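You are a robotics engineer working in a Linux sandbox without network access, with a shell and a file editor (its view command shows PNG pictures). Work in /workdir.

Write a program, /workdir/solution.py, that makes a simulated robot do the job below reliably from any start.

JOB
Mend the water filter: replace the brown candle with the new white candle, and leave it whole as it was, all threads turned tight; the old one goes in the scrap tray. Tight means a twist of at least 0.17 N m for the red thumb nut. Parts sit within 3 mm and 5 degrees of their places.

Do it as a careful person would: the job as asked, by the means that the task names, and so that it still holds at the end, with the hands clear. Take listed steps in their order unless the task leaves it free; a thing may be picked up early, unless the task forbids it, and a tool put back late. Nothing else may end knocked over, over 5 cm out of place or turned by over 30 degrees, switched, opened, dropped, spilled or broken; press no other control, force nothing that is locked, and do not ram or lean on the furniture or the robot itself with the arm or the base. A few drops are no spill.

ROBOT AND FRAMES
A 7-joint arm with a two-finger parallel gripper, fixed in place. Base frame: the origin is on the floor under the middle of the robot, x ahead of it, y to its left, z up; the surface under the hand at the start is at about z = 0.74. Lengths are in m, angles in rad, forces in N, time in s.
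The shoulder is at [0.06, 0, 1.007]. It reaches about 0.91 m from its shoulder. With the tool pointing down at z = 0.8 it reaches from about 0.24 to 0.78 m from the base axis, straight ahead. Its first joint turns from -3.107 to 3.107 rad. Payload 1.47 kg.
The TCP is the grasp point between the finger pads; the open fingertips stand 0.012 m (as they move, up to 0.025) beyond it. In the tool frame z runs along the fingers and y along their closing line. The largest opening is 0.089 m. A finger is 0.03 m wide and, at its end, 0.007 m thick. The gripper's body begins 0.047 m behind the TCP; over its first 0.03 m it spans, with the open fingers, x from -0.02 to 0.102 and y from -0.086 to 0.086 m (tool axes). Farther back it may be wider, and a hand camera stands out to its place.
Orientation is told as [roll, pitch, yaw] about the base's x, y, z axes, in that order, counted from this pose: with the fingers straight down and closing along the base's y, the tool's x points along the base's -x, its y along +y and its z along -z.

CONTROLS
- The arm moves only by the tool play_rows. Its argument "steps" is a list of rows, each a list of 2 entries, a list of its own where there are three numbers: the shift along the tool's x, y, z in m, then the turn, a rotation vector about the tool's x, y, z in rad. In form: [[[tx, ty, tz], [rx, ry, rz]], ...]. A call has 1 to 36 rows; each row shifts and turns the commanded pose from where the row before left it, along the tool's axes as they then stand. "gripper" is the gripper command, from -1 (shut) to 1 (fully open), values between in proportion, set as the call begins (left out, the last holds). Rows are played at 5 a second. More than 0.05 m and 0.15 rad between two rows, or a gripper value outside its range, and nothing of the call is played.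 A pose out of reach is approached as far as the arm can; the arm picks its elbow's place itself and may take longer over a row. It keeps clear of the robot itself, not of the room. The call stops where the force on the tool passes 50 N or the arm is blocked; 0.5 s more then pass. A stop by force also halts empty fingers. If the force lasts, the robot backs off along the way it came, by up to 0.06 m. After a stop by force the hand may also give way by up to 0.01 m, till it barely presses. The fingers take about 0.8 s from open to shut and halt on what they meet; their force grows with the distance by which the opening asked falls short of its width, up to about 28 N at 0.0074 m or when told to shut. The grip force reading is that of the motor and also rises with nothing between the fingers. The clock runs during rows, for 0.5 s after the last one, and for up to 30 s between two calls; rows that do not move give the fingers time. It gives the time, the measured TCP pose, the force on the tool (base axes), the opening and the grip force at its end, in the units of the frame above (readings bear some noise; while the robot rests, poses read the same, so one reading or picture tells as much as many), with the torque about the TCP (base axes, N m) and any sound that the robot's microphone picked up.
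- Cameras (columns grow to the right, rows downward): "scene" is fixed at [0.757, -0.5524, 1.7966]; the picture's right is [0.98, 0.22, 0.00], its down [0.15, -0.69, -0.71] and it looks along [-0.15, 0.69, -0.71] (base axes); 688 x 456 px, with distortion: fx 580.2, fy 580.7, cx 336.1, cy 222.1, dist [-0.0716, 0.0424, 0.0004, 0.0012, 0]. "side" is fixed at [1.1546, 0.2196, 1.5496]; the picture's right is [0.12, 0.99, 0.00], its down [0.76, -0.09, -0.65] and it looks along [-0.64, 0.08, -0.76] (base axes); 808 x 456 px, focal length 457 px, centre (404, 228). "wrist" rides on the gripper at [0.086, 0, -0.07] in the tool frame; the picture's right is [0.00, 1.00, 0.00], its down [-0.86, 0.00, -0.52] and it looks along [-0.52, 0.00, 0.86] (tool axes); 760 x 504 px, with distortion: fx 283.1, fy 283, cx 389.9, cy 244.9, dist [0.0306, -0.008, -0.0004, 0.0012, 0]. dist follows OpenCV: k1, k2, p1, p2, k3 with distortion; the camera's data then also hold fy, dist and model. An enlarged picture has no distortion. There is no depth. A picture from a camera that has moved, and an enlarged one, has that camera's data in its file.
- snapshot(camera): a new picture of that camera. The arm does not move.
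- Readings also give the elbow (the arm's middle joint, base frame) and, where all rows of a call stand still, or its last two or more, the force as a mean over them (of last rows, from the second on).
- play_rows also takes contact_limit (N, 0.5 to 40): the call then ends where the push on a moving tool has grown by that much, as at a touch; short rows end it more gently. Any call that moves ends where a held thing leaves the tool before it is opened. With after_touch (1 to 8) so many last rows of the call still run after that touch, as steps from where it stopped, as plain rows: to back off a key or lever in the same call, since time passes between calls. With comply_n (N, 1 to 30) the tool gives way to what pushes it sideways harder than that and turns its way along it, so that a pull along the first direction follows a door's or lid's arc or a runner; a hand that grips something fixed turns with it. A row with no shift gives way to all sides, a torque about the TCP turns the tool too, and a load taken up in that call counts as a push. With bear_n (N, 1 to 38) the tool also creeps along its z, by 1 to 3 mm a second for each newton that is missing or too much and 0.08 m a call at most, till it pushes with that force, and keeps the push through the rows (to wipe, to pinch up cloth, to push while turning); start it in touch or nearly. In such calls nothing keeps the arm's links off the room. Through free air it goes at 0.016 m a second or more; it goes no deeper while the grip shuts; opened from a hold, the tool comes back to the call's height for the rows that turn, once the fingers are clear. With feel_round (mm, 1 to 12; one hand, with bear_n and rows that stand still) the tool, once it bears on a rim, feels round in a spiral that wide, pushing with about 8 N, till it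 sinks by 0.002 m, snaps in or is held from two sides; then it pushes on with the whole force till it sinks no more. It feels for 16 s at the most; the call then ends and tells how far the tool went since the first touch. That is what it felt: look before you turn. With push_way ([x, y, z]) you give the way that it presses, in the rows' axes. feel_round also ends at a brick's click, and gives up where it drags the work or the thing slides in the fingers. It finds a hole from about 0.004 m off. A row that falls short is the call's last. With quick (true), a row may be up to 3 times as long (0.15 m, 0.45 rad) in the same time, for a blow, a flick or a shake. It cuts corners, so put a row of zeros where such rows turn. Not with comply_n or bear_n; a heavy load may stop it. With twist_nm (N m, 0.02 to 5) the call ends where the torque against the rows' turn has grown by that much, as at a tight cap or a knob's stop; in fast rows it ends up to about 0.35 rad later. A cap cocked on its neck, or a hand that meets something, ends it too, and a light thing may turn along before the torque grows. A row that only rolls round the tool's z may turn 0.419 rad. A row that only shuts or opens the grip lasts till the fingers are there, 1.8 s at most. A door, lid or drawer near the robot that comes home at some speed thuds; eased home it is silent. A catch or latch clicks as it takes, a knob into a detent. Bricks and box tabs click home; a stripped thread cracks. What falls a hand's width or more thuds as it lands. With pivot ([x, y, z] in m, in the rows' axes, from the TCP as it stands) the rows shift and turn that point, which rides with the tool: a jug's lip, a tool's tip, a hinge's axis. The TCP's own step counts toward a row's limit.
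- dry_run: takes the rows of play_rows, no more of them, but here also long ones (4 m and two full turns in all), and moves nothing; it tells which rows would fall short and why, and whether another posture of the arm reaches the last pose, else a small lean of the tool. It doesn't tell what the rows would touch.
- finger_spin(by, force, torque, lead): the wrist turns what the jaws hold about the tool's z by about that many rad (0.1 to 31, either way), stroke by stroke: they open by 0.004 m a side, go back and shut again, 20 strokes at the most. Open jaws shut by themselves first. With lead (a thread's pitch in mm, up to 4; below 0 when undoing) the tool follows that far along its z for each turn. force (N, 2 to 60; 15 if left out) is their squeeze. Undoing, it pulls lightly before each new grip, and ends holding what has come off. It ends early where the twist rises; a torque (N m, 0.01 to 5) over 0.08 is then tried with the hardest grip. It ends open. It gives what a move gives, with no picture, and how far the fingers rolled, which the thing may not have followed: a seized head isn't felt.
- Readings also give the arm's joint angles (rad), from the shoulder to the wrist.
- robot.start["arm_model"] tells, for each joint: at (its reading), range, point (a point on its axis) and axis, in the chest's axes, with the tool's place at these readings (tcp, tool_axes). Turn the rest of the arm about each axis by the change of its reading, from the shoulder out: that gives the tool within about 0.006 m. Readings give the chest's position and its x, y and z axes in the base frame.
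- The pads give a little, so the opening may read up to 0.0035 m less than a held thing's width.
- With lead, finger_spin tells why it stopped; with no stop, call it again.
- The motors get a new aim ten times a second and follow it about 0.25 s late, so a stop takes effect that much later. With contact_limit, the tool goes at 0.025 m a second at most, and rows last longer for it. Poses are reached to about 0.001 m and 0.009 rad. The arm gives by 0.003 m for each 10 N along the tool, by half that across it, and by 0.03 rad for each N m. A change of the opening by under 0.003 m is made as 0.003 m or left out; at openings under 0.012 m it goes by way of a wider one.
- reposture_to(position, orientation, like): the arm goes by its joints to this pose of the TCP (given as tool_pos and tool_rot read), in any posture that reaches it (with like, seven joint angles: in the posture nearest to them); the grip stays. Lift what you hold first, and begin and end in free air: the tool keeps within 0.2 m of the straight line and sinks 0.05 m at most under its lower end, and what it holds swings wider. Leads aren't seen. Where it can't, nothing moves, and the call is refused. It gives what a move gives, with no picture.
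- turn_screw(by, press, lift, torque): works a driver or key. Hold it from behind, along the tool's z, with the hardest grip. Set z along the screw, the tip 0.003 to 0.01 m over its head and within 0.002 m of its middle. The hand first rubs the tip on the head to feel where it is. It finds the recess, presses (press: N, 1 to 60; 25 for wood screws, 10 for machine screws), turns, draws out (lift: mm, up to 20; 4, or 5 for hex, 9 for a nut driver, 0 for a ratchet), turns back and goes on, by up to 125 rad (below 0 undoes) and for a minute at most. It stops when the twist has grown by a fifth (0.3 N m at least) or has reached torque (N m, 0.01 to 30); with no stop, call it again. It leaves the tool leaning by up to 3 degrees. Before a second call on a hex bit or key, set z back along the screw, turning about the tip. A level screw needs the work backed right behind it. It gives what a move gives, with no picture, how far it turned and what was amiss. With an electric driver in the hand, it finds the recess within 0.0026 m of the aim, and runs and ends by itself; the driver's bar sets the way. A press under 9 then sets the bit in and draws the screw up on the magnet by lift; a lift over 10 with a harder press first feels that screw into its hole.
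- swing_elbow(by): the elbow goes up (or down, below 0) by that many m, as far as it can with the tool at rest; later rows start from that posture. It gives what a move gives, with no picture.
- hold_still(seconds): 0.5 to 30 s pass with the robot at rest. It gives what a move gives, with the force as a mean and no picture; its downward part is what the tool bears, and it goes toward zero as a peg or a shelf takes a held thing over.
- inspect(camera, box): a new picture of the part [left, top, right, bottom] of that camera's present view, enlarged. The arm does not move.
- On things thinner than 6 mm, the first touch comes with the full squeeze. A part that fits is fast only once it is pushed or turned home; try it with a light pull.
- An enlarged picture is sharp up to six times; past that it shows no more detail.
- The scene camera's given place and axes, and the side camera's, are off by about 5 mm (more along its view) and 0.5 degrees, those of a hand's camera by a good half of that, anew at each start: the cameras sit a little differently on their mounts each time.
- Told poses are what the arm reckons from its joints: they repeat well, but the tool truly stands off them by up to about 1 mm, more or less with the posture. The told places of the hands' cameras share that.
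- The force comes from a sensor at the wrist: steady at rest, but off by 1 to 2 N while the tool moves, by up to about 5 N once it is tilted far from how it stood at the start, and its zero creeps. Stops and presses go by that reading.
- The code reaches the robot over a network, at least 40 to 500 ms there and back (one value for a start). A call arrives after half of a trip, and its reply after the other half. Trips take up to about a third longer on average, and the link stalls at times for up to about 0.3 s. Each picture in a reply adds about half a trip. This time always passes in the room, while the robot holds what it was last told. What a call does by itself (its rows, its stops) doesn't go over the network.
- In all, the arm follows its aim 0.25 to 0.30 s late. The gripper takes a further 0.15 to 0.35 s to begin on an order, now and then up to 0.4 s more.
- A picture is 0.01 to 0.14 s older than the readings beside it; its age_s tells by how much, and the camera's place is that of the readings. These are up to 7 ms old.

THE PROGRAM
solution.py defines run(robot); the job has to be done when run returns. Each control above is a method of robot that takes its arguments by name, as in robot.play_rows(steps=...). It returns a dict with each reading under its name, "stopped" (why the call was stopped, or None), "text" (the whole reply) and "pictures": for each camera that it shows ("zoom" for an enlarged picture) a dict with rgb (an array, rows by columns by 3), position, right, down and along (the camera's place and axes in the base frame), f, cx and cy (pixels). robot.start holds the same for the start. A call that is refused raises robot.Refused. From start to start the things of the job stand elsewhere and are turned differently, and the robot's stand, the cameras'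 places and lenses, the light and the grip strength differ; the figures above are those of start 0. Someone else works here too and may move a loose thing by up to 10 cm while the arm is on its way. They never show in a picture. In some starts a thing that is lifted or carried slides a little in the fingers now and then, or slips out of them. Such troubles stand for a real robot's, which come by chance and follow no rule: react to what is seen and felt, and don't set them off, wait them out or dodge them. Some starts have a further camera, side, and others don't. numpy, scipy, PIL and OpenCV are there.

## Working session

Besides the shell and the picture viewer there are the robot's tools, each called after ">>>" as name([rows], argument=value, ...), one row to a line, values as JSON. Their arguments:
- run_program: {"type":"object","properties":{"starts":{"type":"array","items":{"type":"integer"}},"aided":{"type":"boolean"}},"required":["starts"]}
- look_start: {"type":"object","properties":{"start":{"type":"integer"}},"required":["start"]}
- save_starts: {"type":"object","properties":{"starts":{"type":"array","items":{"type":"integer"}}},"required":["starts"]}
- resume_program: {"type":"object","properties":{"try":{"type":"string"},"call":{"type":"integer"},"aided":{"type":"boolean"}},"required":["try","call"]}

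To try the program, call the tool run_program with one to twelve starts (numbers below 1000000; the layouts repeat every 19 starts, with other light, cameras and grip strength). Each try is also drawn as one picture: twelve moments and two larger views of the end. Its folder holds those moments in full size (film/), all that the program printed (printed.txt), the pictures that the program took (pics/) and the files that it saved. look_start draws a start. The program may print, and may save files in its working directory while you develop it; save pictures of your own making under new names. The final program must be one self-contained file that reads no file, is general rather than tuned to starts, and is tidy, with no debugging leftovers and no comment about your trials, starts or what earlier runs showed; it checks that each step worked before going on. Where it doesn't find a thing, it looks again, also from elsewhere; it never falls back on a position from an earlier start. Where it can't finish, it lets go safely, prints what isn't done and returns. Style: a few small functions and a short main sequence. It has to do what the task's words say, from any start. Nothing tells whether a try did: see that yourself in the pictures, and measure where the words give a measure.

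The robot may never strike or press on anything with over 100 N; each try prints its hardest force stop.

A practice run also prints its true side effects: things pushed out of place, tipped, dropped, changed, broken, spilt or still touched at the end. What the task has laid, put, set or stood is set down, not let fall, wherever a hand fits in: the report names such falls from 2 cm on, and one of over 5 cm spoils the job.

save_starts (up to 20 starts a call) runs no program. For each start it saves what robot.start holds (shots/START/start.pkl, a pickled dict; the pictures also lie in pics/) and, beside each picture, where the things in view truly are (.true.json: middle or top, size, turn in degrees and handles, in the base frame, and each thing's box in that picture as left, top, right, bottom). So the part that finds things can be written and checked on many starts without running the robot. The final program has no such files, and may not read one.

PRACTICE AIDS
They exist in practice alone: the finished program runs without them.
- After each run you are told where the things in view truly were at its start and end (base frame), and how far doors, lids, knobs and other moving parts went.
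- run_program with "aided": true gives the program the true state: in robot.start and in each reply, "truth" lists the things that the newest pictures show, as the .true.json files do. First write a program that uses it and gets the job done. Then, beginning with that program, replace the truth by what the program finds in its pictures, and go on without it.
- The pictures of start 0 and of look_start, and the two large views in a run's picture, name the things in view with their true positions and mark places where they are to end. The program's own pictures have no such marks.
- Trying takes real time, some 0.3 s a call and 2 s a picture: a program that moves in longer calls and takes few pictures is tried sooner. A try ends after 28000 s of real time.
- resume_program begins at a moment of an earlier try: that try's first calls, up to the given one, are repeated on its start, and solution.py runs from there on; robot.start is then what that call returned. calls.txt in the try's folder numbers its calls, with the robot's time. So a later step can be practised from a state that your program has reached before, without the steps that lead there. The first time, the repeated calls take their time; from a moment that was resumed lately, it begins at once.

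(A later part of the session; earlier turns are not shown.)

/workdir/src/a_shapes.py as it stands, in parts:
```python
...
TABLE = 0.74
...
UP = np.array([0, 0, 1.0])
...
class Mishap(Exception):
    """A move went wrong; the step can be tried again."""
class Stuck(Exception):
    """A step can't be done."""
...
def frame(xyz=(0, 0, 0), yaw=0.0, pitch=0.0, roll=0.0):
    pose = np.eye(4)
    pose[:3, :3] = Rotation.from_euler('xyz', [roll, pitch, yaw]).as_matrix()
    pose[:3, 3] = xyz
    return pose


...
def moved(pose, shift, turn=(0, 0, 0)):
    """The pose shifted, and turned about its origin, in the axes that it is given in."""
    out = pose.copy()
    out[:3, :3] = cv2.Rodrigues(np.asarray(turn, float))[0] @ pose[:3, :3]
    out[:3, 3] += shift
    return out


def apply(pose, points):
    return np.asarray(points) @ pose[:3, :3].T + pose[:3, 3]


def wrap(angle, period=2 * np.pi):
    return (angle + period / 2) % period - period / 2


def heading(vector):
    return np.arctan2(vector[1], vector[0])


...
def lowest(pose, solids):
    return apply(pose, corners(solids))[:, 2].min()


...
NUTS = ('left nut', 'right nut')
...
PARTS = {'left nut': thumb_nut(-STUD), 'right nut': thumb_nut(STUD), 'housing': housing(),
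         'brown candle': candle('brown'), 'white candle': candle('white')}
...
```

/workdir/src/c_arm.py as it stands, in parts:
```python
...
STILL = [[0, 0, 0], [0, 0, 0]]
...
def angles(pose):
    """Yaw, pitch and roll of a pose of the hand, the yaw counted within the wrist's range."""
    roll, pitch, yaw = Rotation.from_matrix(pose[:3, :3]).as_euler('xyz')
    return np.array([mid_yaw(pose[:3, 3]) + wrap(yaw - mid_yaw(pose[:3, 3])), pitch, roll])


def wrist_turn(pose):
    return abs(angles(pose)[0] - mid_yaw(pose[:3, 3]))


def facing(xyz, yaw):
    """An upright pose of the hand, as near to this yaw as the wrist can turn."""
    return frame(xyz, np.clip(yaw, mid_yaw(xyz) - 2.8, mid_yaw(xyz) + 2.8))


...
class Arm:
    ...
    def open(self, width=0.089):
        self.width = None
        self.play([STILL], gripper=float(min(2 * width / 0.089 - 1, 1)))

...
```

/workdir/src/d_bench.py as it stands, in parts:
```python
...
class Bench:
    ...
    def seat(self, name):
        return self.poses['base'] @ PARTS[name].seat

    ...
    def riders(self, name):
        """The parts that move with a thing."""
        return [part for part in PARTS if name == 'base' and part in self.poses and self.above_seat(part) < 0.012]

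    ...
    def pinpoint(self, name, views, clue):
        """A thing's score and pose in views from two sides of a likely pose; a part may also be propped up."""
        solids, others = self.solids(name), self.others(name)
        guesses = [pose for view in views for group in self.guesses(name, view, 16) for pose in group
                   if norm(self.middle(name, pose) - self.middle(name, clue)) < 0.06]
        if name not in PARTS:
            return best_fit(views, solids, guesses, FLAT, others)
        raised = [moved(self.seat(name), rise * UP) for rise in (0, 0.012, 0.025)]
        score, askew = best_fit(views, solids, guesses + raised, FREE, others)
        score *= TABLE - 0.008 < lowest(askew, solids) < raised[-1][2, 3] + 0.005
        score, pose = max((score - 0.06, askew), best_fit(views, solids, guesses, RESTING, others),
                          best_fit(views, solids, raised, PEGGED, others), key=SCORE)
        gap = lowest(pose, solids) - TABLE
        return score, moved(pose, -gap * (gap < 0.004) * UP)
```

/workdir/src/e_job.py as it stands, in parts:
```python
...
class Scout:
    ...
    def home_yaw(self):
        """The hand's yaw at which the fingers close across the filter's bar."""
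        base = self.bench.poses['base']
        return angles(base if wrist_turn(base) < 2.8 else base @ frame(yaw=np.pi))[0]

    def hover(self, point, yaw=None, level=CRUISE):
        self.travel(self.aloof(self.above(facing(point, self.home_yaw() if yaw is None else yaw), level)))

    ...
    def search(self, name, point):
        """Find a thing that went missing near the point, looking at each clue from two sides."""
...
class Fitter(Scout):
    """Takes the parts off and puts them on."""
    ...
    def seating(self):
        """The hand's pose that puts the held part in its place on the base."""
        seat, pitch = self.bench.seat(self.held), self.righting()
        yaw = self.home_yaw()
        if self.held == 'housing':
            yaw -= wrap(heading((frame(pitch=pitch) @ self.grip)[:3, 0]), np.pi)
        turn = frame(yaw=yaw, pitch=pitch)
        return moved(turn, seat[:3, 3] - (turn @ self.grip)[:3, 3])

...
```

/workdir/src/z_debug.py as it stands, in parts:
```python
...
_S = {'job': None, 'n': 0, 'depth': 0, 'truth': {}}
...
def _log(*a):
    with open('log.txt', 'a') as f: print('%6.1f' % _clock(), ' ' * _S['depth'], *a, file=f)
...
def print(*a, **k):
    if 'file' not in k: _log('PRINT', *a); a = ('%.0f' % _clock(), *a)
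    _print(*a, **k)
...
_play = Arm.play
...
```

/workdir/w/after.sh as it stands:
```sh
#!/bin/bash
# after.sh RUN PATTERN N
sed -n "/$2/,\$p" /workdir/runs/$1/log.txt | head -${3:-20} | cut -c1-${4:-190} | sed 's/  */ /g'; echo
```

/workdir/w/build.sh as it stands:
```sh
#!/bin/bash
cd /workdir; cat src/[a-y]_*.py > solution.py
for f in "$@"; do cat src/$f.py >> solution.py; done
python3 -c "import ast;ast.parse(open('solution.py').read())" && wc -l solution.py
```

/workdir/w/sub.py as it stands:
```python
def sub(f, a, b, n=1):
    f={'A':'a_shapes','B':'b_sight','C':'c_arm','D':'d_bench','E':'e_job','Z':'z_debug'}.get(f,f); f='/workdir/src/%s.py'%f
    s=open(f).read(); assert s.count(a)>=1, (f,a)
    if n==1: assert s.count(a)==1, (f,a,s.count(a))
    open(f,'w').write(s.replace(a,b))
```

```bash
cd /workdir; cat w/tw.py; python3 w/tw.py 028; grep -n "housing\|choose\|blue+glass\|PRINT" runs/028_start124/log.txt | cut -c1-150 | sed 's/  */ /g' | sed -n 8,60p
```

```text
import re,sys
for r in sys.argv[2:]:
    print('==',r); out=[]; cur=[]; n=0
    for l in open(f'runs/{r}/log.txt'):
        if ' tighten ' in l and 'PRINT' not in l or 'finish' in l:
            if cur: out.append(' '.join(cur)); cur=[]
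            out.append(l.strip()); n=0
        m=re.search(r'twist \[(.*)\]',l)
        if m:
            a=[float(x) for x in m.group(1).split(',')]; cur.append('%d'%round(100*sum(a)/len(a))); n+=1
            if n%30==1: out.append(' '.join(cur)); cur=[]
    k=0
    for o in out:
        k=0 if 'tighten' in o else k+1
        if k<=int(sys.argv[1]): print(o)
146: 326.4 choose 6 0.0s crowd 0.012 [0.542 0.386 0.859] [-1.04 0. 0. ] span 0.056
147: 329.7 fit blue+glass 0.81 (0.5424 0.3862 0.7702 y-1.04 t0.00) d [ 0. 0.1 -0. ] d110
149: 343.7 choose 468 0.2s crowd 0.000 [0.368 0.532 0.83 ] [-1.04 0. 0. ] span 0.056
150: 346.7 best blue+glass 9 0.1s 0.82 (-0.0010 -0.0000 -0.0893 y-0.00 t0.01) d111
151: 346.7 choose 312 0.2s crowd 0.000 [0.368 0.532 0.829] [-1.04 -0.01 0. ] span 0.056
154: 362.4 fit blue+glass 0.86 (0.3681 0.5323 0.7407 y-1.04 t0.00) d [ 0.3 -0.1 0. ] d112
160: 364.5 choose 72 0.0s crowd 0.000 [0.542 0.387 0.847] [-1.05 0. 0. ] span 0.036
165: 385.8 choose 192 0.1s crowd 0.000 [0.722 0.243 0.82 ] [-1.05 -0.01 0. ] span 0.036
174: 405.6 choose 72 0.0s crowd 0.000 [0.467 0.539 0.815] [-0.27 0. 0. ] span 0.036
176: 413.0 PRINT The white candle: it is no longer where it was. Trying again.
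193: 432.3 choose 72 0.0s crowd 0.000 [0.467 0.539 0.815] [0.52 0. 0. ] span 0.036
209: 481.8 put_on housing 
210: 485.0 fit blue+glass 0.00 (0.3681 0.5323 0.7407 y-1.04 t0.00) d [0. 0. 0.] d142
211: 485.0 search housing 
212: 486.8 best blue+glass 16 0.3s 0.86 (0.4016 0.5888 0.7400 y2.10 t0.00) d143
213: 486.8 best blue+glass 16 0.3s 0.30 (0.4758 0.6528 0.7677 y2.25 t1.57) d144
214: 486.8 best blue+glass 16 0.3s 0.27 (0.5501 0.5252 0.7670 y0.55 t1.24) d145
215: 486.8 best blue+glass 16 0.1s 0.07 (0.4041 0.4188 0.7670 y0.47 t1.24) d146
216: 497.8 best blue+glass 119 2.2s 0.93 (0.4062 0.5904 0.7400 y2.10 t0.05) d147
217: 497.8 best blue+glass 116 1.7s 0.93 (0.4021 0.5881 0.7395 y2.10 t0.00) d148
218: 497.8 best blue+glass 3 0.0s 0.00 (0.5425 0.3870 0.7702 y-1.06 t0.00) d149
219: 497.8 pick housing 
220: 497.8 choose 6 0.0s crowd 0.000 [0.402 0.588 0.829] [-1.04 0. 0. ] span 0.056
221: 507.1 fit blue+glass 0.86 (0.4021 0.5878 0.7400 y2.10 t0.00) d [ 0. -0.2 0. ] d150
223: 520.8 PRINT The housing: it slipped in the fingers. Trying again.
225: 523.8 search housing 
226: 526.7 best blue+glass 16 0.3s 0.30 (0.4745 0.6511 0.7677 y2.26 t1.57) d151
227: 526.7 best blue+glass 16 0.3s 0.86 (0.3989 0.5827 0.7400 y2.10 t0.00) d152
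228: 526.7 best blue+glass 16 0.3s 0.27 (0.5560 0.5138 0.7670 y0.66 t1.24) d153
229: 526.7 best blue+glass 16 0.1s 0.13 (0.4924 0.4254 0.7400 y2.15 t0.00) d154
230: 537.5 best blue+glass 120 2.4s 0.93 (0.4011 0.5823 0.9350 y2.09 t3.12) d155
231: 537.5 best blue+glass 117 1.8s 0.93 (0.3995 0.5820 0.7404 y2.09 t0.00) d156
232: 537.5 best blue+glass 3 0.0s 0.00 (0.5425 0.3870 0.7702 y-1.06 t0.00) d157
233: 537.5 pick housing 
234: 537.5 choose 6 0.0s crowd 0.000 [0.399 0.582 0.829] [-4.19 0. 0. ] span 0.056
235: 552.3 fit blue+glass 0.86 (0.3994 0.5821 0.7400 y2.09 t0.00) d [-0.1 0.1 0. ] d158
238: 573.3 best blue+glass 9 0.1s 0.85 (0.0007 -0.0001 -0.0883 y-0.01 t0.00) d160
242: 589.0 fit blue+glass 0.84 (0.5425 0.3867 0.7702 y-1.05 t0.00) d [-0. 0.1 -0.1] d162
247: 590.9 choose 216 0.1s crowd 0.017 [0.415 0.431 0.766] [-0.53 0. 0. ] span 0.024
263: 633.2 choose 216 0.1s crowd 0.036 [0.595 0.248 0.767] [-0.26 0. 0. ] span 0.024
372: 962.5 PRINT The filter is mended.
```

```bash
cd /workdir; cat > w/tw.py <<'EOF'
import re,sys,glob
for d in sorted(glob.glob('/workdir/runs/%s*'%sys.argv[1])):
    out=[]; cur=None
    for l in open(d+'/log.txt'):
        if 'twist_home' in l: cur=[]; out.append(cur)
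        m=re.search(r' \. 1 .* T (\S+) o',l)
        if m and cur is not None: cur.append(float(m.group(1)))
    print(d.split('/')[-1], [(len(c), max(c), c[-1]) for c in out])
EOF
python3 w/tw.py 028
```

```text
028_start118 [(6, 0.29, 0.29), (10, 0.31, 0.29), (6, 0.31, 0.27), (7, 0.28, 0.26)]
028_start119 [(7, 0.41, 0.31), (11, 0.44, 0.27), (6, 0.4, 0.4), (8, 0.4, 0.33)]
028_start120 [(9, 0.36, 0.3), (10, 0.38, 0.38), (6, 0.41, 0.41), (5, 0.33, 0.23)]
028_start121 [(9, 0.43, 0.28), (8, 0.41, 0.41), (5, 0.37, 0.37), (6, 0.43, 0.31)]
028_start122 [(11, 0.38, 0.31), (8, 0.34, 0.22), (6, 0.33, 0.25), (4, 0.36, 0.24)]
028_start123 [(6, 0.38, 0.32), (7, 0.34, 0.34), (6, 0.32, 0.32), (5, 0.3, 0.24)]
028_start124 [(9, 0.34, 0.34), (7, 0.35, 0.33), (6, 0.35, 0.32), (5, 0.3, 0.2)]
028_start125 [(7, 0.31, 0.3), (7, 0.26, 0.2), (7, 0.29, 0.25), (5, 0.33, 0.2)]
028_start126 [(5, 0.43, 0.43), (13, 0.28, 0.27), (8, 0.39, 0.29), (7, 0.33, 0.23)]
028_start127 [(10, 0.41, 0.36), (7, 0.43, 0.43), (10, 0.39, 0.36), (7, 0.35, 0.35)]
```

View /workdir/runs/028_start124/film.png

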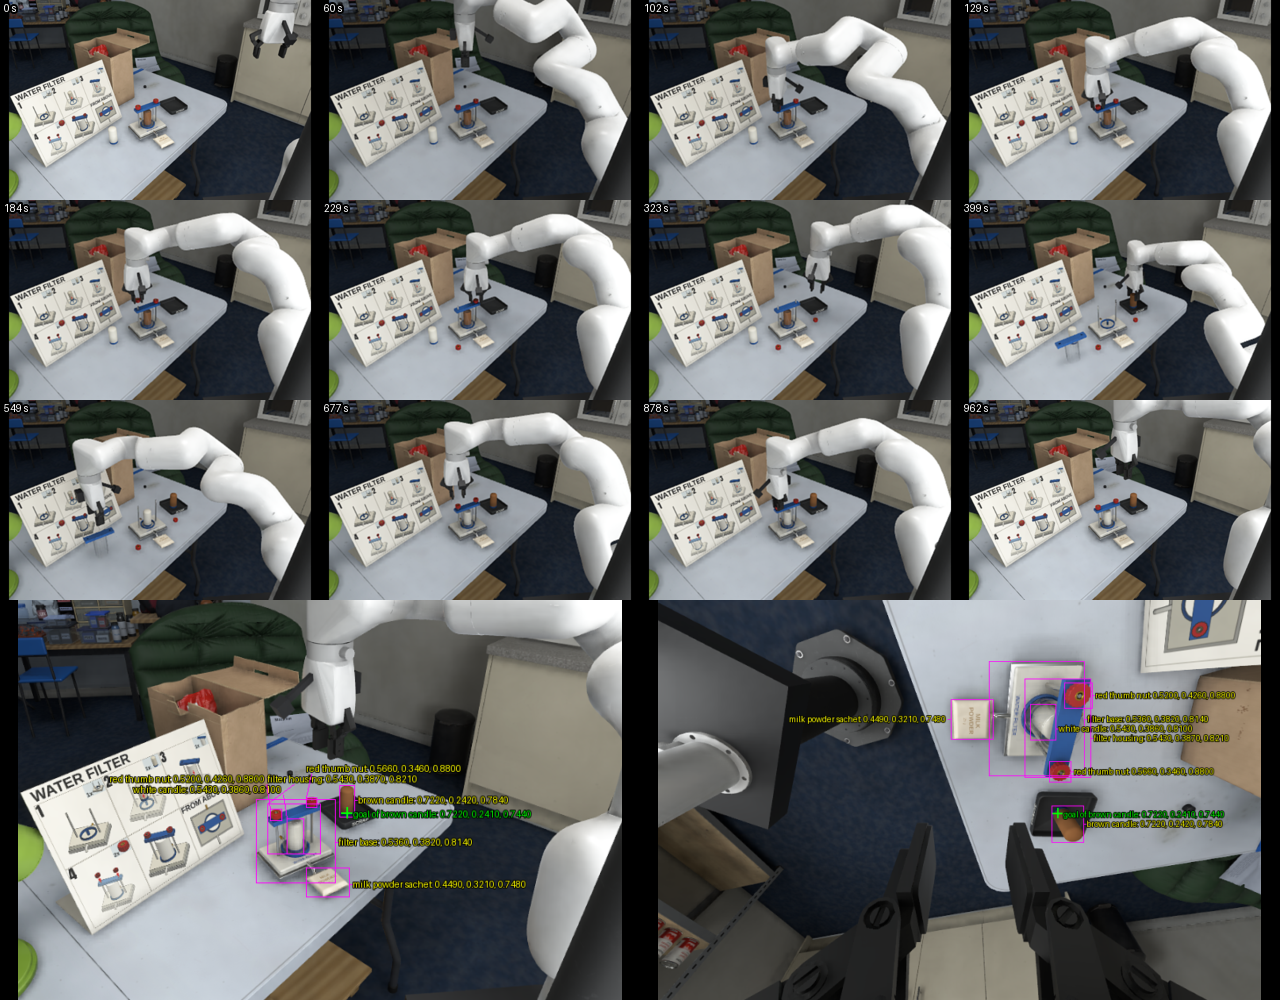

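```bash
cd /workdir; cp -r src src_bak6; python3 - <<'EOF'
exec(open('w/sub.py').read())
sub('C', '''def facing(xyz, yaw):''', '''def squarely(pose):
    """The hand's yaw for a pose or, where the wrist can't turn so far, for the same half a turn round."""
    return angles(pose if wrist_turn(pose) < 2.8 else pose @ frame(yaw=np.pi))[0]


def facing(xyz, yaw):''')
sub('E', """        base = self.bench.poses['base']
        return angles(base if wrist_turn(base) < 2.8 else base @ frame(yaw=np.pi))[0]
""", """        return squarely(self.bench.poses['base'])
""")
sub('E', """            yaw -= wrap(heading((frame(pitch=pitch) @ self.grip)[:3, 0]), np.pi)
""", """            yaw = squarely(seat @ frame(yaw=-heading((frame(pitch=pitch) @ self.grip)[:3, 0])))
""")
sub('D', """        gap = lowest(pose, solids) - TABLE
        return score, moved(pose, -gap * (gap < 0.004) * UP)""", """        if pose[:3, 0] @ self.seat(name)[:3, 0] < 0:        # it looks the same both ways round
            pose = pose @ frame(yaw=np.pi)
        gap = lowest(pose, solids) - TABLE
        return score, moved(pose, -gap * (gap < 0.004) * UP)""")
EOF
cat > src/z_bar.py <<'EOF'

_done = set()
def _slip(f, tag):
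    name = f.held; f.arm.width = None
    _play(f.arm, [STILL] * 2, gripper=float(min(2 * (PARTS[name].width + 0.012) / 0.089 - 1, 1))); _play(f.arm, [STILL] * 5); _play(f.arm, [STILL], gripper=-1)
    f.robot.snapshot(camera='scene')
    _log('INJECT', tag, f.arm.reading['tool_pos'], [(t['name'], t.get('centre'), t.get('tilt')) for t in _S['truth'] if name.split()[-1] in t['name']])
    raise Mishap('injected slip')
_pk0 = Fitter.pick
_rng = np.random.default_rng()
def _pk1(self, name):
    _pk0(self, name)
    key = (name, _S.get('phase'))
    if key in _done: return
    _done.add(key)
    if name in NUTS and (name == 'right nut') == (_S.get('phase') is None) and 'housing' in self.bench.riders('base'):
        p = apply(self.bench.poses['base'], (_rng.uniform(-0.024, 0.024), _rng.uniform(-0.005, 0.005), 0))
        self.hover(p); _slip(self, 'bar ' + name)
    if name == 'housing' and _S.get('phase'):
        _slip(self, 'lift housing')
Fitter.pick = _pk1
_po = Fitter.put_on
def _sc(self, name): _S['phase'] = 'on'; _po(self, name)
Fitter.put_on = _sc
def _end(self, *a): raise Stuck('test ends')
Fitter.screw = _end
_pr2 = print
def print(*a, **k): _pr2(*[x[:70] if isinstance(x, str) else x for x in a], **k)
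EOF
w/build.sh z_debug z_bar
```

```text
1449 solution.py
```

>>> run_program(starts=[61,62,63,64,65,66], aided=true)

```text
start 61: the program ran to its end; ended at 769 s after 436 calls; force stops 0; side effects: none; picture: runs/029_start61/film.png
truly, at the start (base frame, m): filter base middle [0.465, 0.294, 0.814], turned -41.0 degrees; white candle middle [0.375, 0.466, 0.78], turned -22.0 degrees; filter housing middle [0.47, 0.299, 0.821], turned -41.0 degrees; red thumb nut middle [0.435, 0.33, 0.88], turned -41.0 degrees; red thumb nut middle [0.504, 0.269, 0.88], turned -41.0 degrees; brown candle middle [0.47, 0.299, 0.81], turned -41.0 degrees; scrap tray top [0.667, 0.252, 0.744], turned -30.0 degrees; milk powder sachet middle [0.403, 0.208, 0.748], turned -42.0 degrees
truly, at the end (base frame, m): filter base middle [0.464, 0.293, 0.814], turned -41.0 degrees; white candle middle [0.469, 0.299, 0.81], turned -21.0 degrees; filter housing middle [0.468, 0.299, 0.821], turned -41.0 degrees; red thumb nut middle [0.435, 0.329, 0.886], turned 138.0 degrees; red thumb nut middle [0.504, 0.268, 0.886], turned 115.0 degrees; brown candle middle [0.667, 0.254, 0.784], turned -40.0 degrees; scrap tray top [0.667, 0.252, 0.744], turned -30.0 degrees; milk powder sachet middle [0.402, 0.207, 0.748], turned -41.0 degrees; scrap tray middle [0.667, 0.252, 0.751], turned -30.0 degrees; water filter leaflet middle [0.481, 0.629, 0.883], turned -46.0 degrees; can of kidney beans middle [0.761, 0.494, 0.908], turned 65.0 degrees; trail meal pouch middle [0.81, 0.527, 0.838], turned -45.0 degrees; locking tab middle [0.763, 0.602, 1.001], turned to -0.0 degrees (shut 0.0, open 90.0); locking tongue middle [0.755, 0.611, 1.017], turned to -6.0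 degrees (shut 0.0, open 60.0); tall cardboard box middle [0.823, 0.54, 0.885], turned -45.0 degrees
truly, parts that move: locking tongue turns from 0 (shut) to 60 (open) degrees: -6 at the start, -6 to -6 on the way, -6 at the end; locking tab turns from 0 (shut) to 90 (open) degrees: -0 at the start, -0 to -0 on the way, -0 at the end; cardboard box lid turns from 0 (shut) to 180 (open) degrees: 179.5 at the start, 179.5 to 179.5 on the way, 179.5 at the end; tuck flap turns from 0 (shut) to 90 (open) degrees: 3 at the start, 3 to 3 on the way, 3 at the end; lamp shade turns from -50 (shut) to 40 (open) degrees: 0 at the start, 0 to 0 on the way, 0 at the end; lamp gooseneck turns from -70 (shut) to 70 (open) degrees: -0 at the start, -0 to -0 on the way, -0 at the end
314 The right nut: injected slip. Trying again.
539 The housing: injected slip. Trying again.
668 The left nut: injected slip. Trying again.
765 Stopped: test ends. Not done: run down the left nut, run down the righ

start 62: the program ran to its end; ended at 795 s after 454 calls; force stops 0; side effects: none; picture: runs/029_start62/film.png
truly, at the start (base frame, m): filter base middle [0.529, 0.313, 0.814], turned -37.0 degrees; white candle middle [0.382, 0.465, 0.78], turned -55.0 degrees; filter housing middle [0.534, 0.32, 0.821], turned -37.0 degrees; red thumb nut middle [0.497, 0.347, 0.88], turned -37.0 degrees; red thumb nut middle [0.571, 0.292, 0.88], turned -37.0 degrees; brown candle middle [0.534, 0.32, 0.81], turned -37.0 degrees; scrap tray top [0.657, 0.215, 0.744], turned -45.0 degrees
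truly, at the end (base frame, m): filter base middle [0.529, 0.313, 0.814], turned -37.0 degrees; white candle middle [0.534, 0.319, 0.81], turned -41.0 degrees; filter housing middle [0.533, 0.319, 0.821], turned -37.0 degrees; red thumb nut middle [0.497, 0.347, 0.886], turned -30.0 degrees; red thumb nut middle [0.57, 0.291, 0.886], turned 127.0 degrees; brown candle middle [0.658, 0.215, 0.784], turned -66.0 degrees; scrap tray top [0.657, 0.215, 0.744], turned -45.0 degrees; milk powder sachet middle [0.474, 0.222, 0.748], turned -37.0 degrees; scrap tray middle [0.657, 0.215, 0.751], turned -45.0 degrees; can of kidney beans middle [0.796, 0.529, 0.908], turned 65.0 degrees; water filter leaflet middle [0.456, 0.658, 0.883], turned -44.0 degrees; trail meal pouch middle [0.845, 0.562, 0.838], turned -45.0 degrees; locking tab middle [0.799, 0.637, 1.001], turned to -0.0 degrees (shut 0.0, open 90.0); tall cardboard box middle [0.858, 0.575, 0.885], turned -45.0 degrees; locking tongue middle [0.791, 0.646, 1.017], turned to -6.0 degrees (shut 0.0, open 60.0); crank cap middle [0.916, 0.35, 0.747], turned 37.0 degrees
truly, parts that move: locking tongue turns from 0 (shut) to 60 (open) degrees: -6 at the start, -6 to -6 on the way, -6 at the end; locking tab turns from 0 (shut) to 90 (open) degrees: -0 at the start, -0 to -0 on the way, -0 at the end; cardboard box lid turns from 0 (shut) to 180 (open) degrees: 179.5 at the start, 179.5 to 179.5 on the way, 179.5 at the end; tuck flap turns from 0 (shut) to 90 (open) degrees: 3 at the start, 3 to 3 on the way, 3 at the end; lamp shade turns from -50 (shut) to 40 (open) degrees: 0 at the start, 0 to 0 on the way, 0 at the end; lamp gooseneck turns from -70 (shut) to 70 (open) degrees: -0 at the start, -0 to -0 on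 the way, -0 at the end; lamp neck turns from -35 (shut) to 30 (open) degrees: 0.2 at the start, 0.2 to 0.2 on the way, 0.2 at the end; lamp button slides from 0 (shut) to 3 (open) mm: -0 at the start, -0 to -0 on the way, -0 at the end
322 The right nut: injected slip. Trying again.
548 The housing: injected slip. Trying again.
636 The left nut: it is no longer where it was. Trying again.
693 The left nut: injected slip. Trying again.
790 Stopped: test ends. Not done: run down the left nut, run down the righ

start 63: the program ran to its end; ended at 851 s after 427 calls; force stops 0; side effects: none; picture: runs/029_start63/film.png
truly, at the start (base frame, m): filter base middle [0.463, -0.245, 0.814], turned -84.0 degrees; white candle middle [0.488, -0.047, 0.78], turned -84.0 degrees; filter housing middle [0.47, -0.244, 0.821], turned -84.0 degrees; red thumb nut middle [0.466, -0.198, 0.88], turned -84.0 degrees; red thumb nut middle [0.475, -0.29, 0.88], turned -84.0 degrees; brown candle middle [0.47, -0.244, 0.81], turned -84.0 degrees; scrap tray top [0.486, -0.418, 0.744], turned -79.0 degrees; milk powder sachet middle [0.358, -0.265, 0.748], turned -85.0 degrees; water filter leaflet middle [0.653, 0.013, 0.883], turned -85.0 degrees; scrap tray middle [0.486, -0.418, 0.751], turned -79.0 degrees; can of kidney beans middle [0.787, -0.289, 0.908], turned 20.0 degrees; locking tongue middle [0.865, -0.203, 1.017], turned to -6.0 degrees (shut 0.0, open 60.0)
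truly, at the end (base frame, m): filter base middle [0.461, -0.245, 0.814], turned -86.0 degrees; white candle middle [0.468, -0.245, 0.81], turned -84.0 degrees; filter housing middle [0.468, -0.245, 0.821], turned -86.0 degrees; red thumb nut middle [0.465, -0.199, 0.886], turned -101.0 degrees; red thumb nut middle [0.472, -0.291, 0.886], turned -41.0 degrees; brown candle middle [0.485, -0.418, 0.784], turned -84.0 degrees; scrap tray top [0.486, -0.418, 0.744], turned -79.0 degrees; milk powder sachet middle [0.355, -0.265, 0.748], turned -83.0 degrees; scrap tray middle [0.486, -0.418, 0.751], turned -79.0 degrees; can of kidney beans middle [0.787, -0.289, 0.908], turned 20.0 degrees; water filter leaflet middle [0.654, 0.021, 0.883], turned -85.0 degrees; trail meal pouch middle [0.845, -0.301, 0.838], turned -90.0 degrees; locking tab middle [0.865, -0.215, 1.001], turned to -0.0 degrees (shut 0.0, open 90.0); tall cardboard box middle [0.863, -0.301, 0.885], turned -90.0 degrees; locking tongue middle [0.865, -0.203, 1.017], turned to -6.0 degrees (shut 0.0, open 60.0); crank cap middle [0.745, -0.5, 0.747], turned -8.0 degrees
truly, parts that move: locking tongue turns from 0 (shut) to 60 (open) degrees: -6 at the start, -6 to -6 on the way, -6 at the end; locking tab turns from 0 (shut) to 90 (open) degrees: -0 at the start, -0 to -0 on the way, -0 at the end; cardboard box lid turns from 0 (shut) to 180 (open) degrees: 179.5 at the start, 179.5 to 179.5 on the way, 179.5 at the end; tuck flap turns from 0 (shut) to 90 (open) degrees: 3 at the start, 3 to 3 on the way, 3 at the end; lamp shade turns from -50 (shut) to 40 (open) degrees: 0 at the start, 0 to 0 on the way, 0 at the end
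328 The right nut: injected slip. Trying again.
504 The housing: injected slip. Trying again.
748 The left nut: injected slip. Trying again.
848 Stopped: test ends. Not done: run down the left nut, run down the righ

start 64: the program ran to its end; ended at 912 s after 506 calls; force stops 0; side effects: none; picture: runs/029_start64/film.png
truly, at the start (base frame, m): filter base middle [0.434, 0.272, 0.814], turned -59.0 degrees; white candle middle [0.365, 0.391, 0.78], turned -44.0 degrees; filter housing middle [0.44, 0.276, 0.821], turned -59.0 degrees; red thumb nut middle [0.417, 0.315, 0.88], turned -59.0 degrees; red thumb nut middle [0.464, 0.236, 0.88], turned -59.0 degrees; brown candle middle [0.44, 0.276, 0.81], turned -59.0 degrees; scrap tray top [0.573, 0.157, 0.744], turned -50.0 degrees; milk powder sachet middle [0.348, 0.209, 0.748], turned -59.0 degrees; scrap tray middle [0.573, 0.157, 0.751], turned -50.0 degrees
truly, at the end (base frame, m): filter base middle [0.433, 0.272, 0.814], turned -59.0 degrees; white candle middle [0.44, 0.276, 0.81], turned -44.0 degrees; filter housing middle [0.439, 0.276, 0.821], turned -60.0 degrees; red thumb nut middle [0.416, 0.315, 0.886], turned -135.0 degrees; red thumb nut middle [0.463, 0.236, 0.886], turned -33.0 degrees; brown candle middle [0.573, 0.158, 0.784], turned -54.0 degrees; scrap tray top [0.573, 0.157, 0.744], turned -50.0 degrees; milk powder sachet middle [0.348, 0.209, 0.748], turned -59.0 degrees; scrap tray middle [0.573, 0.157, 0.751], turned -50.0 degrees; water filter leaflet middle [0.42, 0.59, 0.883], turned -49.0 degrees; can of kidney beans middle [0.725, 0.459, 0.908], turned 65.0 degrees; trail meal pouch middle [0.775, 0.492, 0.838], turned -45.0 degrees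; locking tab middle [0.728, 0.567, 1.001], turned to -0.0 degrees (shut 0.0, open 90.0); locking tongue middle [0.72, 0.575, 1.017], turned to -6.0 degrees (shut 0.0, open 60.0); tall cardboard box middle [0.788, 0.504, 0.885], turned -45.0 degrees
truly, parts that move: locking tongue turns from 0 (shut) to 60 (open) degrees: -6 at the start, -6 to -6 on the way, -6 at the end; locking tab turns from 0 (shut) to 90 (open) degrees: -0 at the start, -0 to -0 on the way, -0 at the end; cardboard box lid turns from 0 (shut) to 180 (open) degrees: 179.5 at the start, 179.5 to 179.5 on the way, 179.5 at the end; tuck flap turns from 0 (shut) to 90 (open) degrees: 3 at the start, 3 to 3 on the way, 3 at the end; lamp shade turns from -50 (shut) to 40 (open) degrees: 0 at the start, 0 to 0 on the way, 0 at the end; lamp gooseneck turns from -70 (shut) to 70 (open) degrees: 0 at the start, 0 to 0 on the way, 0 at the end; lamp neck turns from -35 (shut) to 30 (open) degrees: 0.2 at the start, 0.2 to 0.2 on the way, 0.2 at the end; lamp button slides from 0 (shut) to 3 (open) mm: -0 at the start, -0 to -0 on the way, -0 at the end
341 The right nut: injected slip. Trying again.
563 The housing: injected slip. Trying again.
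679 The left nut: injected slip. Trying again.
730 The left nut: it slipped in the fingers. Trying again.
908 Stopped: test ends. Not done: run down the left nut, run down the righ

start 65: the program ran to its end; ended at 899 s after 436 calls; force stops 0; side effects: none; picture: runs/029_start65/film.png
truly, at the start (base frame, m): filter base middle [0.562, 0.274, 0.814], turned -39.0 degrees; white candle middle [0.464, 0.39, 0.78], turned -21.0 degrees; filter housing middle [0.567, 0.28, 0.821], turned -39.0 degrees; red thumb nut middle [0.531, 0.309, 0.88], turned -39.0 degrees; red thumb nut middle [0.602, 0.251, 0.88], turned -39.0 degrees; brown candle middle [0.567, 0.28, 0.81], turned -39.0 degrees; scrap tray top [0.692, 0.13, 0.744], turned -42.0 degrees; milk powder sachet middle [0.503, 0.186, 0.748], turned -39.0 degrees
truly, at the end (base frame, m): filter base middle [0.561, 0.274, 0.814], turned -39.0 degrees; white candle middle [0.566, 0.28, 0.81], turned -21.0 degrees; filter housing middle [0.566, 0.28, 0.821], turned -40.0 degrees; red thumb nut middle [0.53, 0.309, 0.886], turned -166.0 degrees; red thumb nut middle [0.602, 0.251, 0.886], turned -145.0 degrees; brown candle middle [0.692, 0.13, 0.784], turned -40.0 degrees; scrap tray top [0.692, 0.13, 0.744], turned -42.0 degrees; milk powder sachet middle [0.502, 0.185, 0.748], turned -39.0 degrees; scrap tray middle [0.692, 0.13, 0.751], turned -42.0 degrees; water filter leaflet middle [0.55, 0.566, 0.883], turned -45.0 degrees; can of kidney beans middle [0.867, 0.459, 0.908], turned 65.0 degrees; locking tab middle [0.87, 0.567, 1.001], turned to -0.0 degrees (shut 0.0, open 90.0); locking tongue middle [0.861, 0.575, 1.017], turned to -6.0 degrees (shut 0.0, open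 60.0); tall cardboard box middle [0.929, 0.505, 0.885], turned -45.0 degrees
truly, parts that move: locking tongue turns from 0 (shut) to 60 (open) degrees: -6 at the start, -6 to -6 on the way, -6 at the end; locking tab turns from 0 (shut) to 90 (open) degrees: -0 at the start, -0 to -0 on the way, -0 at the end; cardboard box lid turns from 0 (shut) to 180 (open) degrees: 179.5 at the start, 179.5 to 179.5 on the way, 179.5 at the end; lamp shade turns from -50 (shut) to 40 (open) degrees: 0 at the start, 0 to 0 on the way, 0 at the end; lamp gooseneck turns from -70 (shut) to 70 (open) degrees: -0 at the start, -0 to -0 on the way, -0 at the end; lamp neck turns from -35 (shut) to 30 (open) degrees: 0.2 at the start, 0.2 to 0.2 on the way, 0.2 at the end; lamp button slides from 0 (shut) to 3 (open) mm: -0 at the start, -0 to -0 on the way, -0 at the end; tuck flap turns from 0 (shut) to 90 (open) degrees: 3 at the start, 3 to 3 on the way, 3 at the end
367 The right nut: injected slip. Trying again.
634 The housing: injected slip. Trying again.
775 The left nut: injected slip. Trying again.
894 Stopped: test ends. Not done: run down the left nut, run down the righ

start 66: the program ran to its end; ended at 931 s after 447 calls; force stops 0; side effects: none; picture: runs/029_start66/film.png
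truly, at the start (base frame, m): filter base middle [0.538, 0.328, 0.814], turned -43.0 degrees; white candle middle [0.436, 0.442, 0.78], turned -49.0 degrees; filter housing middle [0.543, 0.333, 0.821], turned -43.0 degrees; red thumb nut middle [0.509, 0.365, 0.88], turned -43.0 degrees; red thumb nut middle [0.577, 0.302, 0.88], turned -43.0 degrees; brown candle middle [0.543, 0.333, 0.81], turned -43.0 degrees; scrap tray top [0.625, 0.178, 0.744], turned -56.0 degrees
truly, at the end (base frame, m): filter base middle [0.537, 0.327, 0.814], turned -43.0 degrees; white candle middle [0.542, 0.333, 0.81], turned -65.0 degrees; filter housing middle [0.542, 0.333, 0.821], turned -43.0 degrees; red thumb nut middle [0.509, 0.364, 0.886], turned 114.0 degrees; red thumb nut middle [0.576, 0.301, 0.886], turned 114.0 degrees; brown candle middle [0.627, 0.177, 0.784], turned -42.0 degrees; scrap tray top [0.625, 0.178, 0.744], turned -56.0 degrees; milk powder sachet middle [0.473, 0.243, 0.748], turned -43.0 degrees; scrap tray middle [0.625, 0.178, 0.751], turned -56.0 degrees; water filter leaflet middle [0.49, 0.641, 0.883], turned -39.0 degrees; can of kidney beans middle [0.831, 0.494, 0.908], turned 65.0 degrees; locking tab middle [0.834, 0.602, 1.001], turned to -0.0 degrees (shut 0.0, open 90.0); locking tongue middle [0.826, 0.611, 1.017], turned to -6.0 degrees (shut 0.0, open 60.0); trail meal pouch middle [0.881, 0.527, 0.838], turned -45.0 degrees; tall cardboard box middle [0.894, 0.54, 0.885], turned -45.0 degrees; peanut bag middle [0.911, 0.559, 0.902], turned -45.0 degrees
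truly, parts that move: locking tongue turns from 0 (shut) to 60 (open) degrees: -6 at the start, -6 to -6 on the way, -6 at the end; locking tab turns from 0 (shut) to 90 (open) degrees: -0 at the start, -0 to -0 on the way, -0 at the end; lamp shade turns from -50 (shut) to 40 (open) degrees: 0 at the start, 0 to 0 on the way, 0 at the end; lamp gooseneck turns from -70 (shut) to 70 (open) degrees: -0 at the start, -0 to -0 on the way, -0 at the end; lamp neck turns from -35 (shut) to 30 (open) degrees: 0.2 at the start, 0.2 to 0.2 on the way, 0.2 at the end; cardboard box lid turns from 0 (shut) to 180 (open) degrees: 179.5 at the start, 179.5 to 179.5 on the way, 179.5 at the end
374 The right nut: injected slip. Trying again.
631 The housing: injected slip. Trying again.
739 The left nut: it is no longer where it was. Trying again.
805 The left nut: injected slip. Trying again.
927 Stopped: test ends. Not done: run down the left nut, run down the righ
```

```bash
cd /workdir; grep -h INJECT runs/029_*/log.txt | cut -c1-200; w/after.sh 029_start63 "INJECT lift housing" 75 150 | grep -v "true\|best"
```

```text
 314.4   INJECT bar right nut [0.462, 0.3001, 0.9355] [('red thumb nut', [0.565, 0.36, 0.747], 0), ('red thumb nut', [0.462, 0.3, 0.88], 0)]
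 539.4   INJECT lift housing [0.6636, 0.0962, 0.9976] [('filter housing', [0.663, 0.097, 0.791], 0)]
 668.1   INJECT bar left nut [0.4527, 0.3093, 0.9351] [('red thumb nut', [0.457, 0.316, 0.88], 0), ('red thumb nut', [0.589, 0.167, 0.747], 0)]
 322.4   INJECT bar right nut [0.548, 0.3052, 0.9351] [('red thumb nut', [0.461, 0.428, 0.747], 0), ('red thumb nut', [0.548, 0.306, 0.88], 0)]
 548.1   INJECT lift housing [0.3113, 0.54, 0.998] [('filter housing', [0.312, 0.54, 0.791], 0)]
 692.6   INJECT bar left nut [0.5218, 0.3314, 0.9353] [('red thumb nut', [0.522, 0.331, 0.88], 0), ('red thumb nut', [0.314, 0.441, 0.747], 0)]
 328.3   INJECT bar right nut [0.4643, -0.2313, 0.9353] [('red thumb nut', [0.44, -0.101, 0.747], 0), ('red thumb nut', [0.571, -0.169, 0.747], 0)]
 504.4   INJECT lift housing [0.6091, -0.2915, 0.9982] [('filter housing', [0.609, -0.292, 0.791], 0)]
 747.9   INJECT bar left nut [0.4701, -0.2649, 0.9355] [('red thumb nut', [0.47, -0.265, 0.88], 0), ('red thumb nut', [0.571, -0.169, 0.747], 0)]
 341.1   INJECT bar right nut [0.4471, 0.2539, 0.9343] [('red thumb nut', [0.293, 0.396, 0.747], 0), ('red thumb nut', [0.446, 0.254, 0.88], 0)]
 563.4   INJECT lift housing [0.2647, 0.4846, 0.9981] [('filter housing', [0.265, 0.484, 0.791], 0)]
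 679.3   INJECT bar left nut [0.4362, 0.281, 0.9362] [('red thumb nut', [0.432, 0.299, 0.885], 90), ('red thumb nut', [0.365, 0.465, 0.747], 0), ('peanut bag', [0.805, 0.523, 0.902], 0)]
 366.6   INJECT bar right nut [0.577, 0.2676, 0.9338] [('red thumb nut', [0.332, 0.536, 0.747], 0), ('red thumb nut', [0.576, 0.267, 0.88], 0)]
 634.4   INJECT lift housing [0.3797, 0.4482, 0.9977] [('filter housing', [0.38, 0.448, 0.791], 0)]
 775.2   INJECT bar left nut [0.5737, 0.274, 0.9362] [('red thumb nut', [0.579, 0.281, 0.88], 0), ('red thumb nut', [0.42, 0.336, 0.747], 0)]
 374.0   INJECT bar right nut [0.5311, 0.3481, 0.9348] [('red thumb nut', [0.375, 0.397, 0.747], 0), ('red thumb nut', [0.531, 0.349, 0.88], 0), ('peanut bag', [0.911, 0.559, 0.902], 0)]
 631.4   INJECT lift housing [0.3489, 0.4921, 0.9979] [('filter housing', [0.348, 0.492, 0.791], 0)]
 804.8   INJECT bar left nut [0.5563, 0.3216, 0.9357] [('red thumb nut', [0.556, 0.321, 0.88], 0), ('red thumb nut', [0.406, 0.324, 0.747], 0), ('peanut bag', [0.911, 0.559, 0.902], 0)]
 504.4 INJECT lift housing [0.6091, -0.2915, 0.9982] [('filter housing', [0.609, -0.292, 0.791], 0)]
 504.4 PRINT The housing: injected slip. Trying again.
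 504.4 back_off 
 507.5 search housing 
 523.9 pick housing 
 523.9 choose 6 0.0s crowd 0.000 [ 0.609 -0.292 0.829] [-4.61 0. 0. ] span 0.056
 537.9 fit blue+glass 0.86 (0.6088 -0.2917 0.7400 y-1.47 t0.00) d [-0.3 0.3 0. ] d130
 552.9 mount_part (0.0005 -0.0000 -0.0890 y-3.14 t0.01)
 560.1 fit blue+brass+8 0.87 (0.4692 -0.2430 0.7399 y-1.48 t0.00) d [-0.3 0.2 0. ] d131
 574.2 . 19 5 [0.4696, -0.2431, 0.8796] j7 0.85 F [4.2, -3.6, -1.6] T 0.13 o 0.0561 27.6 stopped in row 9: the force on the tool changed by
 592.6 TEXT the tool went since the first touch: [0.0003, -0.0001, -0.0006]
 592.6 . 30 8 4 [0.4701, -0.243, 0.8655] j7 0.867 F [-10.4, 3.2, 11.7] T -0.08 o 0.0561 28.2 
 598.3 TEXT the tool went since the first touch: [-0.0011, 0.0009, 0.0002]
 598.3 . 30 8 4 [0.4692, -0.2422, 0.8657] j7 0.867 F [2.7, -0.9, 0.1] T -0.05 o 0.0561 27.2 stopped in row 26: it sank and bears again, or is 
 615.5 TEXT the tool went since the first touch: [-0.0018, -0.0004, -0.0005]
 615.5 . 30 8 4 [0.4675, -0.2429, 0.865] j7 0.881 F [8.9, 10.0, 6.8] T 0.33 o 0.0561 27.5 
 625.3 fit blue+brass+8 0.85 (0.4672 -0.2452 0.7399 y-1.52 t0.00) d [-2.1 -2.1 0. ] d133
 640.8 . 19 5 [0.4674, -0.2457, 0.865] j7 1.052 F [1.3, -0.4, 0.4] T 0.0 o 0.0561 27.9 stopped in row 16: the force on the tool changed b
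 658.0 TEXT the tool went since the first touch: [0.0003, 0.0011, -0.0008]
 658.0 . 30 8 4 [0.4677, -0.2448, 0.8643] j7 1.023 F [1.5, 1.5, 7.8] T -0.66 o 0.0561 28.2 
 665.4 TEXT the tool went since the first touch: [0.0002, -0.0015, -0.0002]
 665.4 . 30 8 4 [0.468, -0.2462, 0.864] j7 0.958 F [0.5, -0.3, 1.1] T -0.01 o 0.0561 27.3 stopped in row 30: it sank and bears again, or is 
 682.6 TEXT the tool went since the first touch: [0.0004, 0.0002, -0.0005]
 682.6 . 30 8 4 [0.4684, -0.2461, 0.8635] j7 0.925 F [-8.5, -2.4, 10.3] T -0.33 o 0.0561 27.8 
 692.0 fit blue+brass+8 0.89 (0.4679 -0.2444 0.7399 y-1.50 t0.00) d [0.7 0.7 0. ] d135
 708.1 . 19 5 [0.4678, -0.2453, 0.8569] j7 0.871 F [1.1, -0.9, 0.3] T 0.01 o 0.0561 28.3 stopped in row 19: the force on the tool changed b
 708.1 release (0.0026 -0.0005 -0.0856 y3.09 t0.02)
 718.4 fit blue+brass+10 0.85 (0.4674 -0.2446 0.7399 y-1.50 t0.00) d [-0.5 -0.2 0. ] d137
 718.4 fit blue+glass 0.84 (0.4673 -0.2447 0.7699 y-1.50 t0.00) d [-0.1 -0.1 0. ] d138
 718.4 CALL 338
 718.4 put_on left nut 
 720.3 fit red+brass 0.93 (0.4393 -0.1010 0.7390 y0.54 t0.00) d [ 0.1 -0.1 0. ] d139
 720.3 pick left nut 
 720.3 choose 216 0.2s crowd 0.000 [ 0.439 -0.101 0.766] [-1.5 0. 0. ] span 0.024
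 727.4 fit red+brass 0.93 (0.4393 -0.1017 0.7390 y0.58 t0.00) d [ 0. -0.7 0. ] d140
 747.9 INJECT bar left nut [0.4701, -0.2649, 0.9355] [('red thumb nut', [0.47, -0.265, 0.88], 0), ('red thumb nut', [0.571, -0.169, 0.747], 0)]
 747.9 PRINT The left nut: injected slip. Trying again.
 747.9 back_off 
 751.0 search left nut 
 766.7 pick left nut 
 766.7 choose 216 0.1s crowd 0.012 [ 0.469 -0.265 0.9 ] [-1.5 0. 0. ] span 0.024
 778.7 fit red+brass 0.93 (0.4694 -0.2641 0.8731 y0.04 t0.00) d [-0. 0.6 0. ] d147
 790.5 mount_part (0.0000 -0.0000 -0.0274 y1.54 t0.00)
 791.5 fit blue+brass+10 0.82 (0.4675 -0.2450 0.7399 y-1.50 t0.00) d [ 0.1 -0.4 0. ] d148
 796.9 . 10 5 [0.4652, -0.1977, 0.9138] j7 -2.084 F [0.9, -2.4, 0.5] T 0.0 o 0.0231 28.1 stopped in row 8: the force on the tool changed by
```

```bash
cd /workdir; for s in 61 62 63 64 65 66; do echo == $s; sed -n '/INJECT lift housing/,/put_on left nut/p' runs/029_start$s/log.txt | sed -n '/mount_part/,/release/p' | grep -v "fit \|TEXT" | cut -c1-140 | sed 's/  */ /g'; done
```

```text
== 61
 586.4 mount_part (-0.0004 0.0000 -0.0893 y3.14 t0.00)
 593.4 true base [-1.4 0. -0.1] tilt 0 0
 593.4 best blue+glass 9 0.1s 0.85 (-0.0029 -0.0006 -0.0896 y3.14 t0.03) d131
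 593.4 true housing [-1.5 0.3 -0.7] tilt 0 2
 607.2 . 19 5 [0.4676, 0.2989, 0.8845] j7 1.339 F [1.4, -1.0, 0.1] T 0.01 o 0.056 27.9 stopped in row 7: the force on the tool changed by
 610.8 . 30 8 4 [0.4704, 0.2985, 0.8661] j7 1.312 F [0.7, -1.2, 0.5] T 0.02 o 0.056 27.6 stopped in row 16: it sank and bears again, or i
 620.0 . 30 8 4 [0.4692, 0.2991, 0.8593] j7 1.311 F [0.2, -1.0, 0.7] T 0.0 o 0.056 27.8 stopped in row 30: it sank and bears again, or is
 620.0 release (-0.0029 -0.0006 -0.0896 y3.14 t0.03)
== 62
 594.5 mount_part (-0.0009 0.0000 -0.0890 y-3.14 t0.00)
 599.8 true base [-1.5 -1. 0.1] tilt 0 0
 599.8 best blue+glass 9 0.1s 0.86 (-0.0002 -0.0001 -0.0910 y-3.07 t0.01) d125
 599.8 true housing [-0.1 -0.8 0.3] tilt 0 0
 615.2 . 19 5 [0.5331, 0.3195, 0.8606] j7 1.326 F [-0.1, 0.6, 0.5] T 0.03 o 0.056 27.4 stopped in row 19: the force on the tool changed b
 615.2 release (-0.0002 -0.0001 -0.0910 y-3.07 t0.01)
== 63
 552.9 mount_part (0.0005 -0.0000 -0.0890 y-3.14 t0.01)
 560.1 true base [-2.2 1.2 -0.1] tilt 0 0
 560.1 best blue+glass 9 0.1s 0.76 (-0.0049 -0.0006 -0.0909 y3.14 t0.04) d132
 560.1 true housing [-0.3 2.2 -1.3] tilt 0 2
 574.2 . 19 5 [0.4696, -0.2431, 0.8796] j7 0.85 F [4.2, -3.6, -1.6] T 0.13 o 0.0561 27.6 stopped in row 9: the force on the tool changed 
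 592.6 . 30 8 4 [0.4701, -0.243, 0.8655] j7 0.867 F [-10.4, 3.2, 11.7] T -0.08 o 0.0561 28.2 
 598.3 . 30 8 4 [0.4692, -0.2422, 0.8657] j7 0.867 F [2.7, -0.9, 0.1] T -0.05 o 0.0561 27.2 stopped in row 26: it sank and bears again, o
 615.5 . 30 8 4 [0.4675, -0.2429, 0.865] j7 0.881 F [8.9, 10.0, 6.8] T 0.33 o 0.0561 27.5 
 625.3 true base [-1.3 0.4 -0.1] tilt 0 0
 625.3 best blue+glass 9 0.1s 0.76 (0.0069 0.0002 -0.0869 y-3.11 t0.08) d134
 625.3 true housing [-0.3 -3.3 0.9] tilt 2 4
 640.8 . 19 5 [0.4674, -0.2457, 0.865] j7 1.052 F [1.3, -0.4, 0.4] T 0.0 o 0.0561 27.9 stopped in row 16: the force on the tool changed b
 658.0 . 30 8 4 [0.4677, -0.2448, 0.8643] j7 1.023 F [1.5, 1.5, 7.8] T -0.66 o 0.0561 28.2 
 665.4 . 30 8 4 [0.468, -0.2462, 0.864] j7 0.958 F [0.5, -0.3, 1.1] T -0.01 o 0.0561 27.3 stopped in row 30: it sank and bears again, or 
 682.6 . 30 8 4 [0.4684, -0.2461, 0.8635] j7 0.925 F [-8.5, -2.4, 10.3] T -0.33 o 0.0561 27.8 
 692.0 true base [-1.6 1. -0.1] tilt 0 0
 692.0 best blue+glass 9 0.2s 0.78 (0.0026 -0.0005 -0.0856 y3.09 t0.02) d136
 692.0 true housing [-0.4 -1.2 0.6] tilt 1 1
 708.1 . 19 5 [0.4678, -0.2453, 0.8569] j7 0.871 F [1.1, -0.9, 0.3] T 0.01 o 0.0561 28.3 stopped in row 19: the force on the tool changed
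 708.1 release (0.0026 -0.0005 -0.0856 y3.09 t0.02)
== 64
 610.5 mount_part (0.0002 -0.0000 -0.0886 y-3.14 t0.00)
 616.0 true base [-1.4 0. 0.1] tilt 0 0
 616.0 best blue+glass 9 0.1s 0.85 (-0.0003 -0.0003 -0.0883 y-3.14 t0.01) d137
 616.0 true housing [-0.5 0.6 -0.2] tilt 0 0
 631.6 . 19 5 [0.4396, 0.2761, 0.8587] j7 1.703 F [0.5, 0.3, 0.9] T 0.01 o 0.0562 28.1 stopped in row 19: the force on the tool changed b
 631.6 release (-0.0003 -0.0003 -0.0883 y-3.14 t0.01)
== 65
 692.0 mount_part (0.0005 0.0000 -0.0890 y3.13 t0.00)
 699.1 true base [-2.2 0.5 -0.1] tilt 0 0
 699.1 best blue+glass 9 0.1s 0.85 (-0.0007 -0.0004 -0.0893 y3.14 t0.01) d132
 699.1 true housing [-0.5 0. 0.2] tilt 0 0
 715.4 . 19 5 [0.5658, 0.2802, 0.8666] j7 1.201 F [2.4, -0.2, -2.0] T 0.09 o 0.0559 27.7 stopped in row 15: the force on the tool changed
 723.3 . 30 8 4 [0.5663, 0.2803, 0.8588] j7 1.21 F [-0.5, -1.1, 0.8] T 0.05 o 0.0559 28.0 stopped in row 30: it sank and bears again, or 
 723.3 release (-0.0007 -0.0004 -0.0893 y3.14 t0.01)
== 66
 687.0 mount_part (-0.0011 -0.0000 -0.0892 y3.14 t0.01)
 694.1 true base [-0.8 -0.3 0.1] tilt 0 0
 694.1 best blue+glass 9 0.1s 0.85 (-0.0015 -0.0004 -0.0898 y3.14 t0.01) d132
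 694.1 true housing [ 0.2 0.1 -0.4] tilt 1 1
 712.7 . 19 5 [0.5417, 0.3334, 0.8591] j7 1.34 F [1.2, 0.6, 0.4] T 0.03 o 0.0561 28.0 stopped in row 19: the force on the tool changed b
 712.7 release (-0.0015 -0.0004 -0.0898 y3.14 t0.01)
```

```bash
cd /workdir; for d in runs/028_* runs/025_*; do echo -n "$d: "; sed -n '/put_on housing/,/put_on left nut/p' $d/log.txt | grep -c "30 8 4"; done | tr '\n' ' '; echo; for d in runs/028_* runs/025_*; do grep -c "30 8 4" $d/log.txt; done | tr '\n' ' '
```

```text
runs/028_start118: 1 runs/028_start119: 0 runs/028_start120: 2 runs/028_start121: 1 runs/028_start122: 1 runs/028_start123: 1 runs/028_start124: 0 runs/028_start125: 1 runs/028_start126: 4 runs/028_start127: 0 runs/025_start108: 0 runs/025_start109: 0 runs/025_start110: 0 runs/025_start111: 3 runs/025_start112: 1 runs/025_start113: 1 runs/025_start114: 1 runs/025_start115: 0 runs/025_start116: 4 runs/025_start117: 3 
3 1 2 2 3 3 1 2 4 1 0 1 1 5 3 1 3 2 5 5 
```

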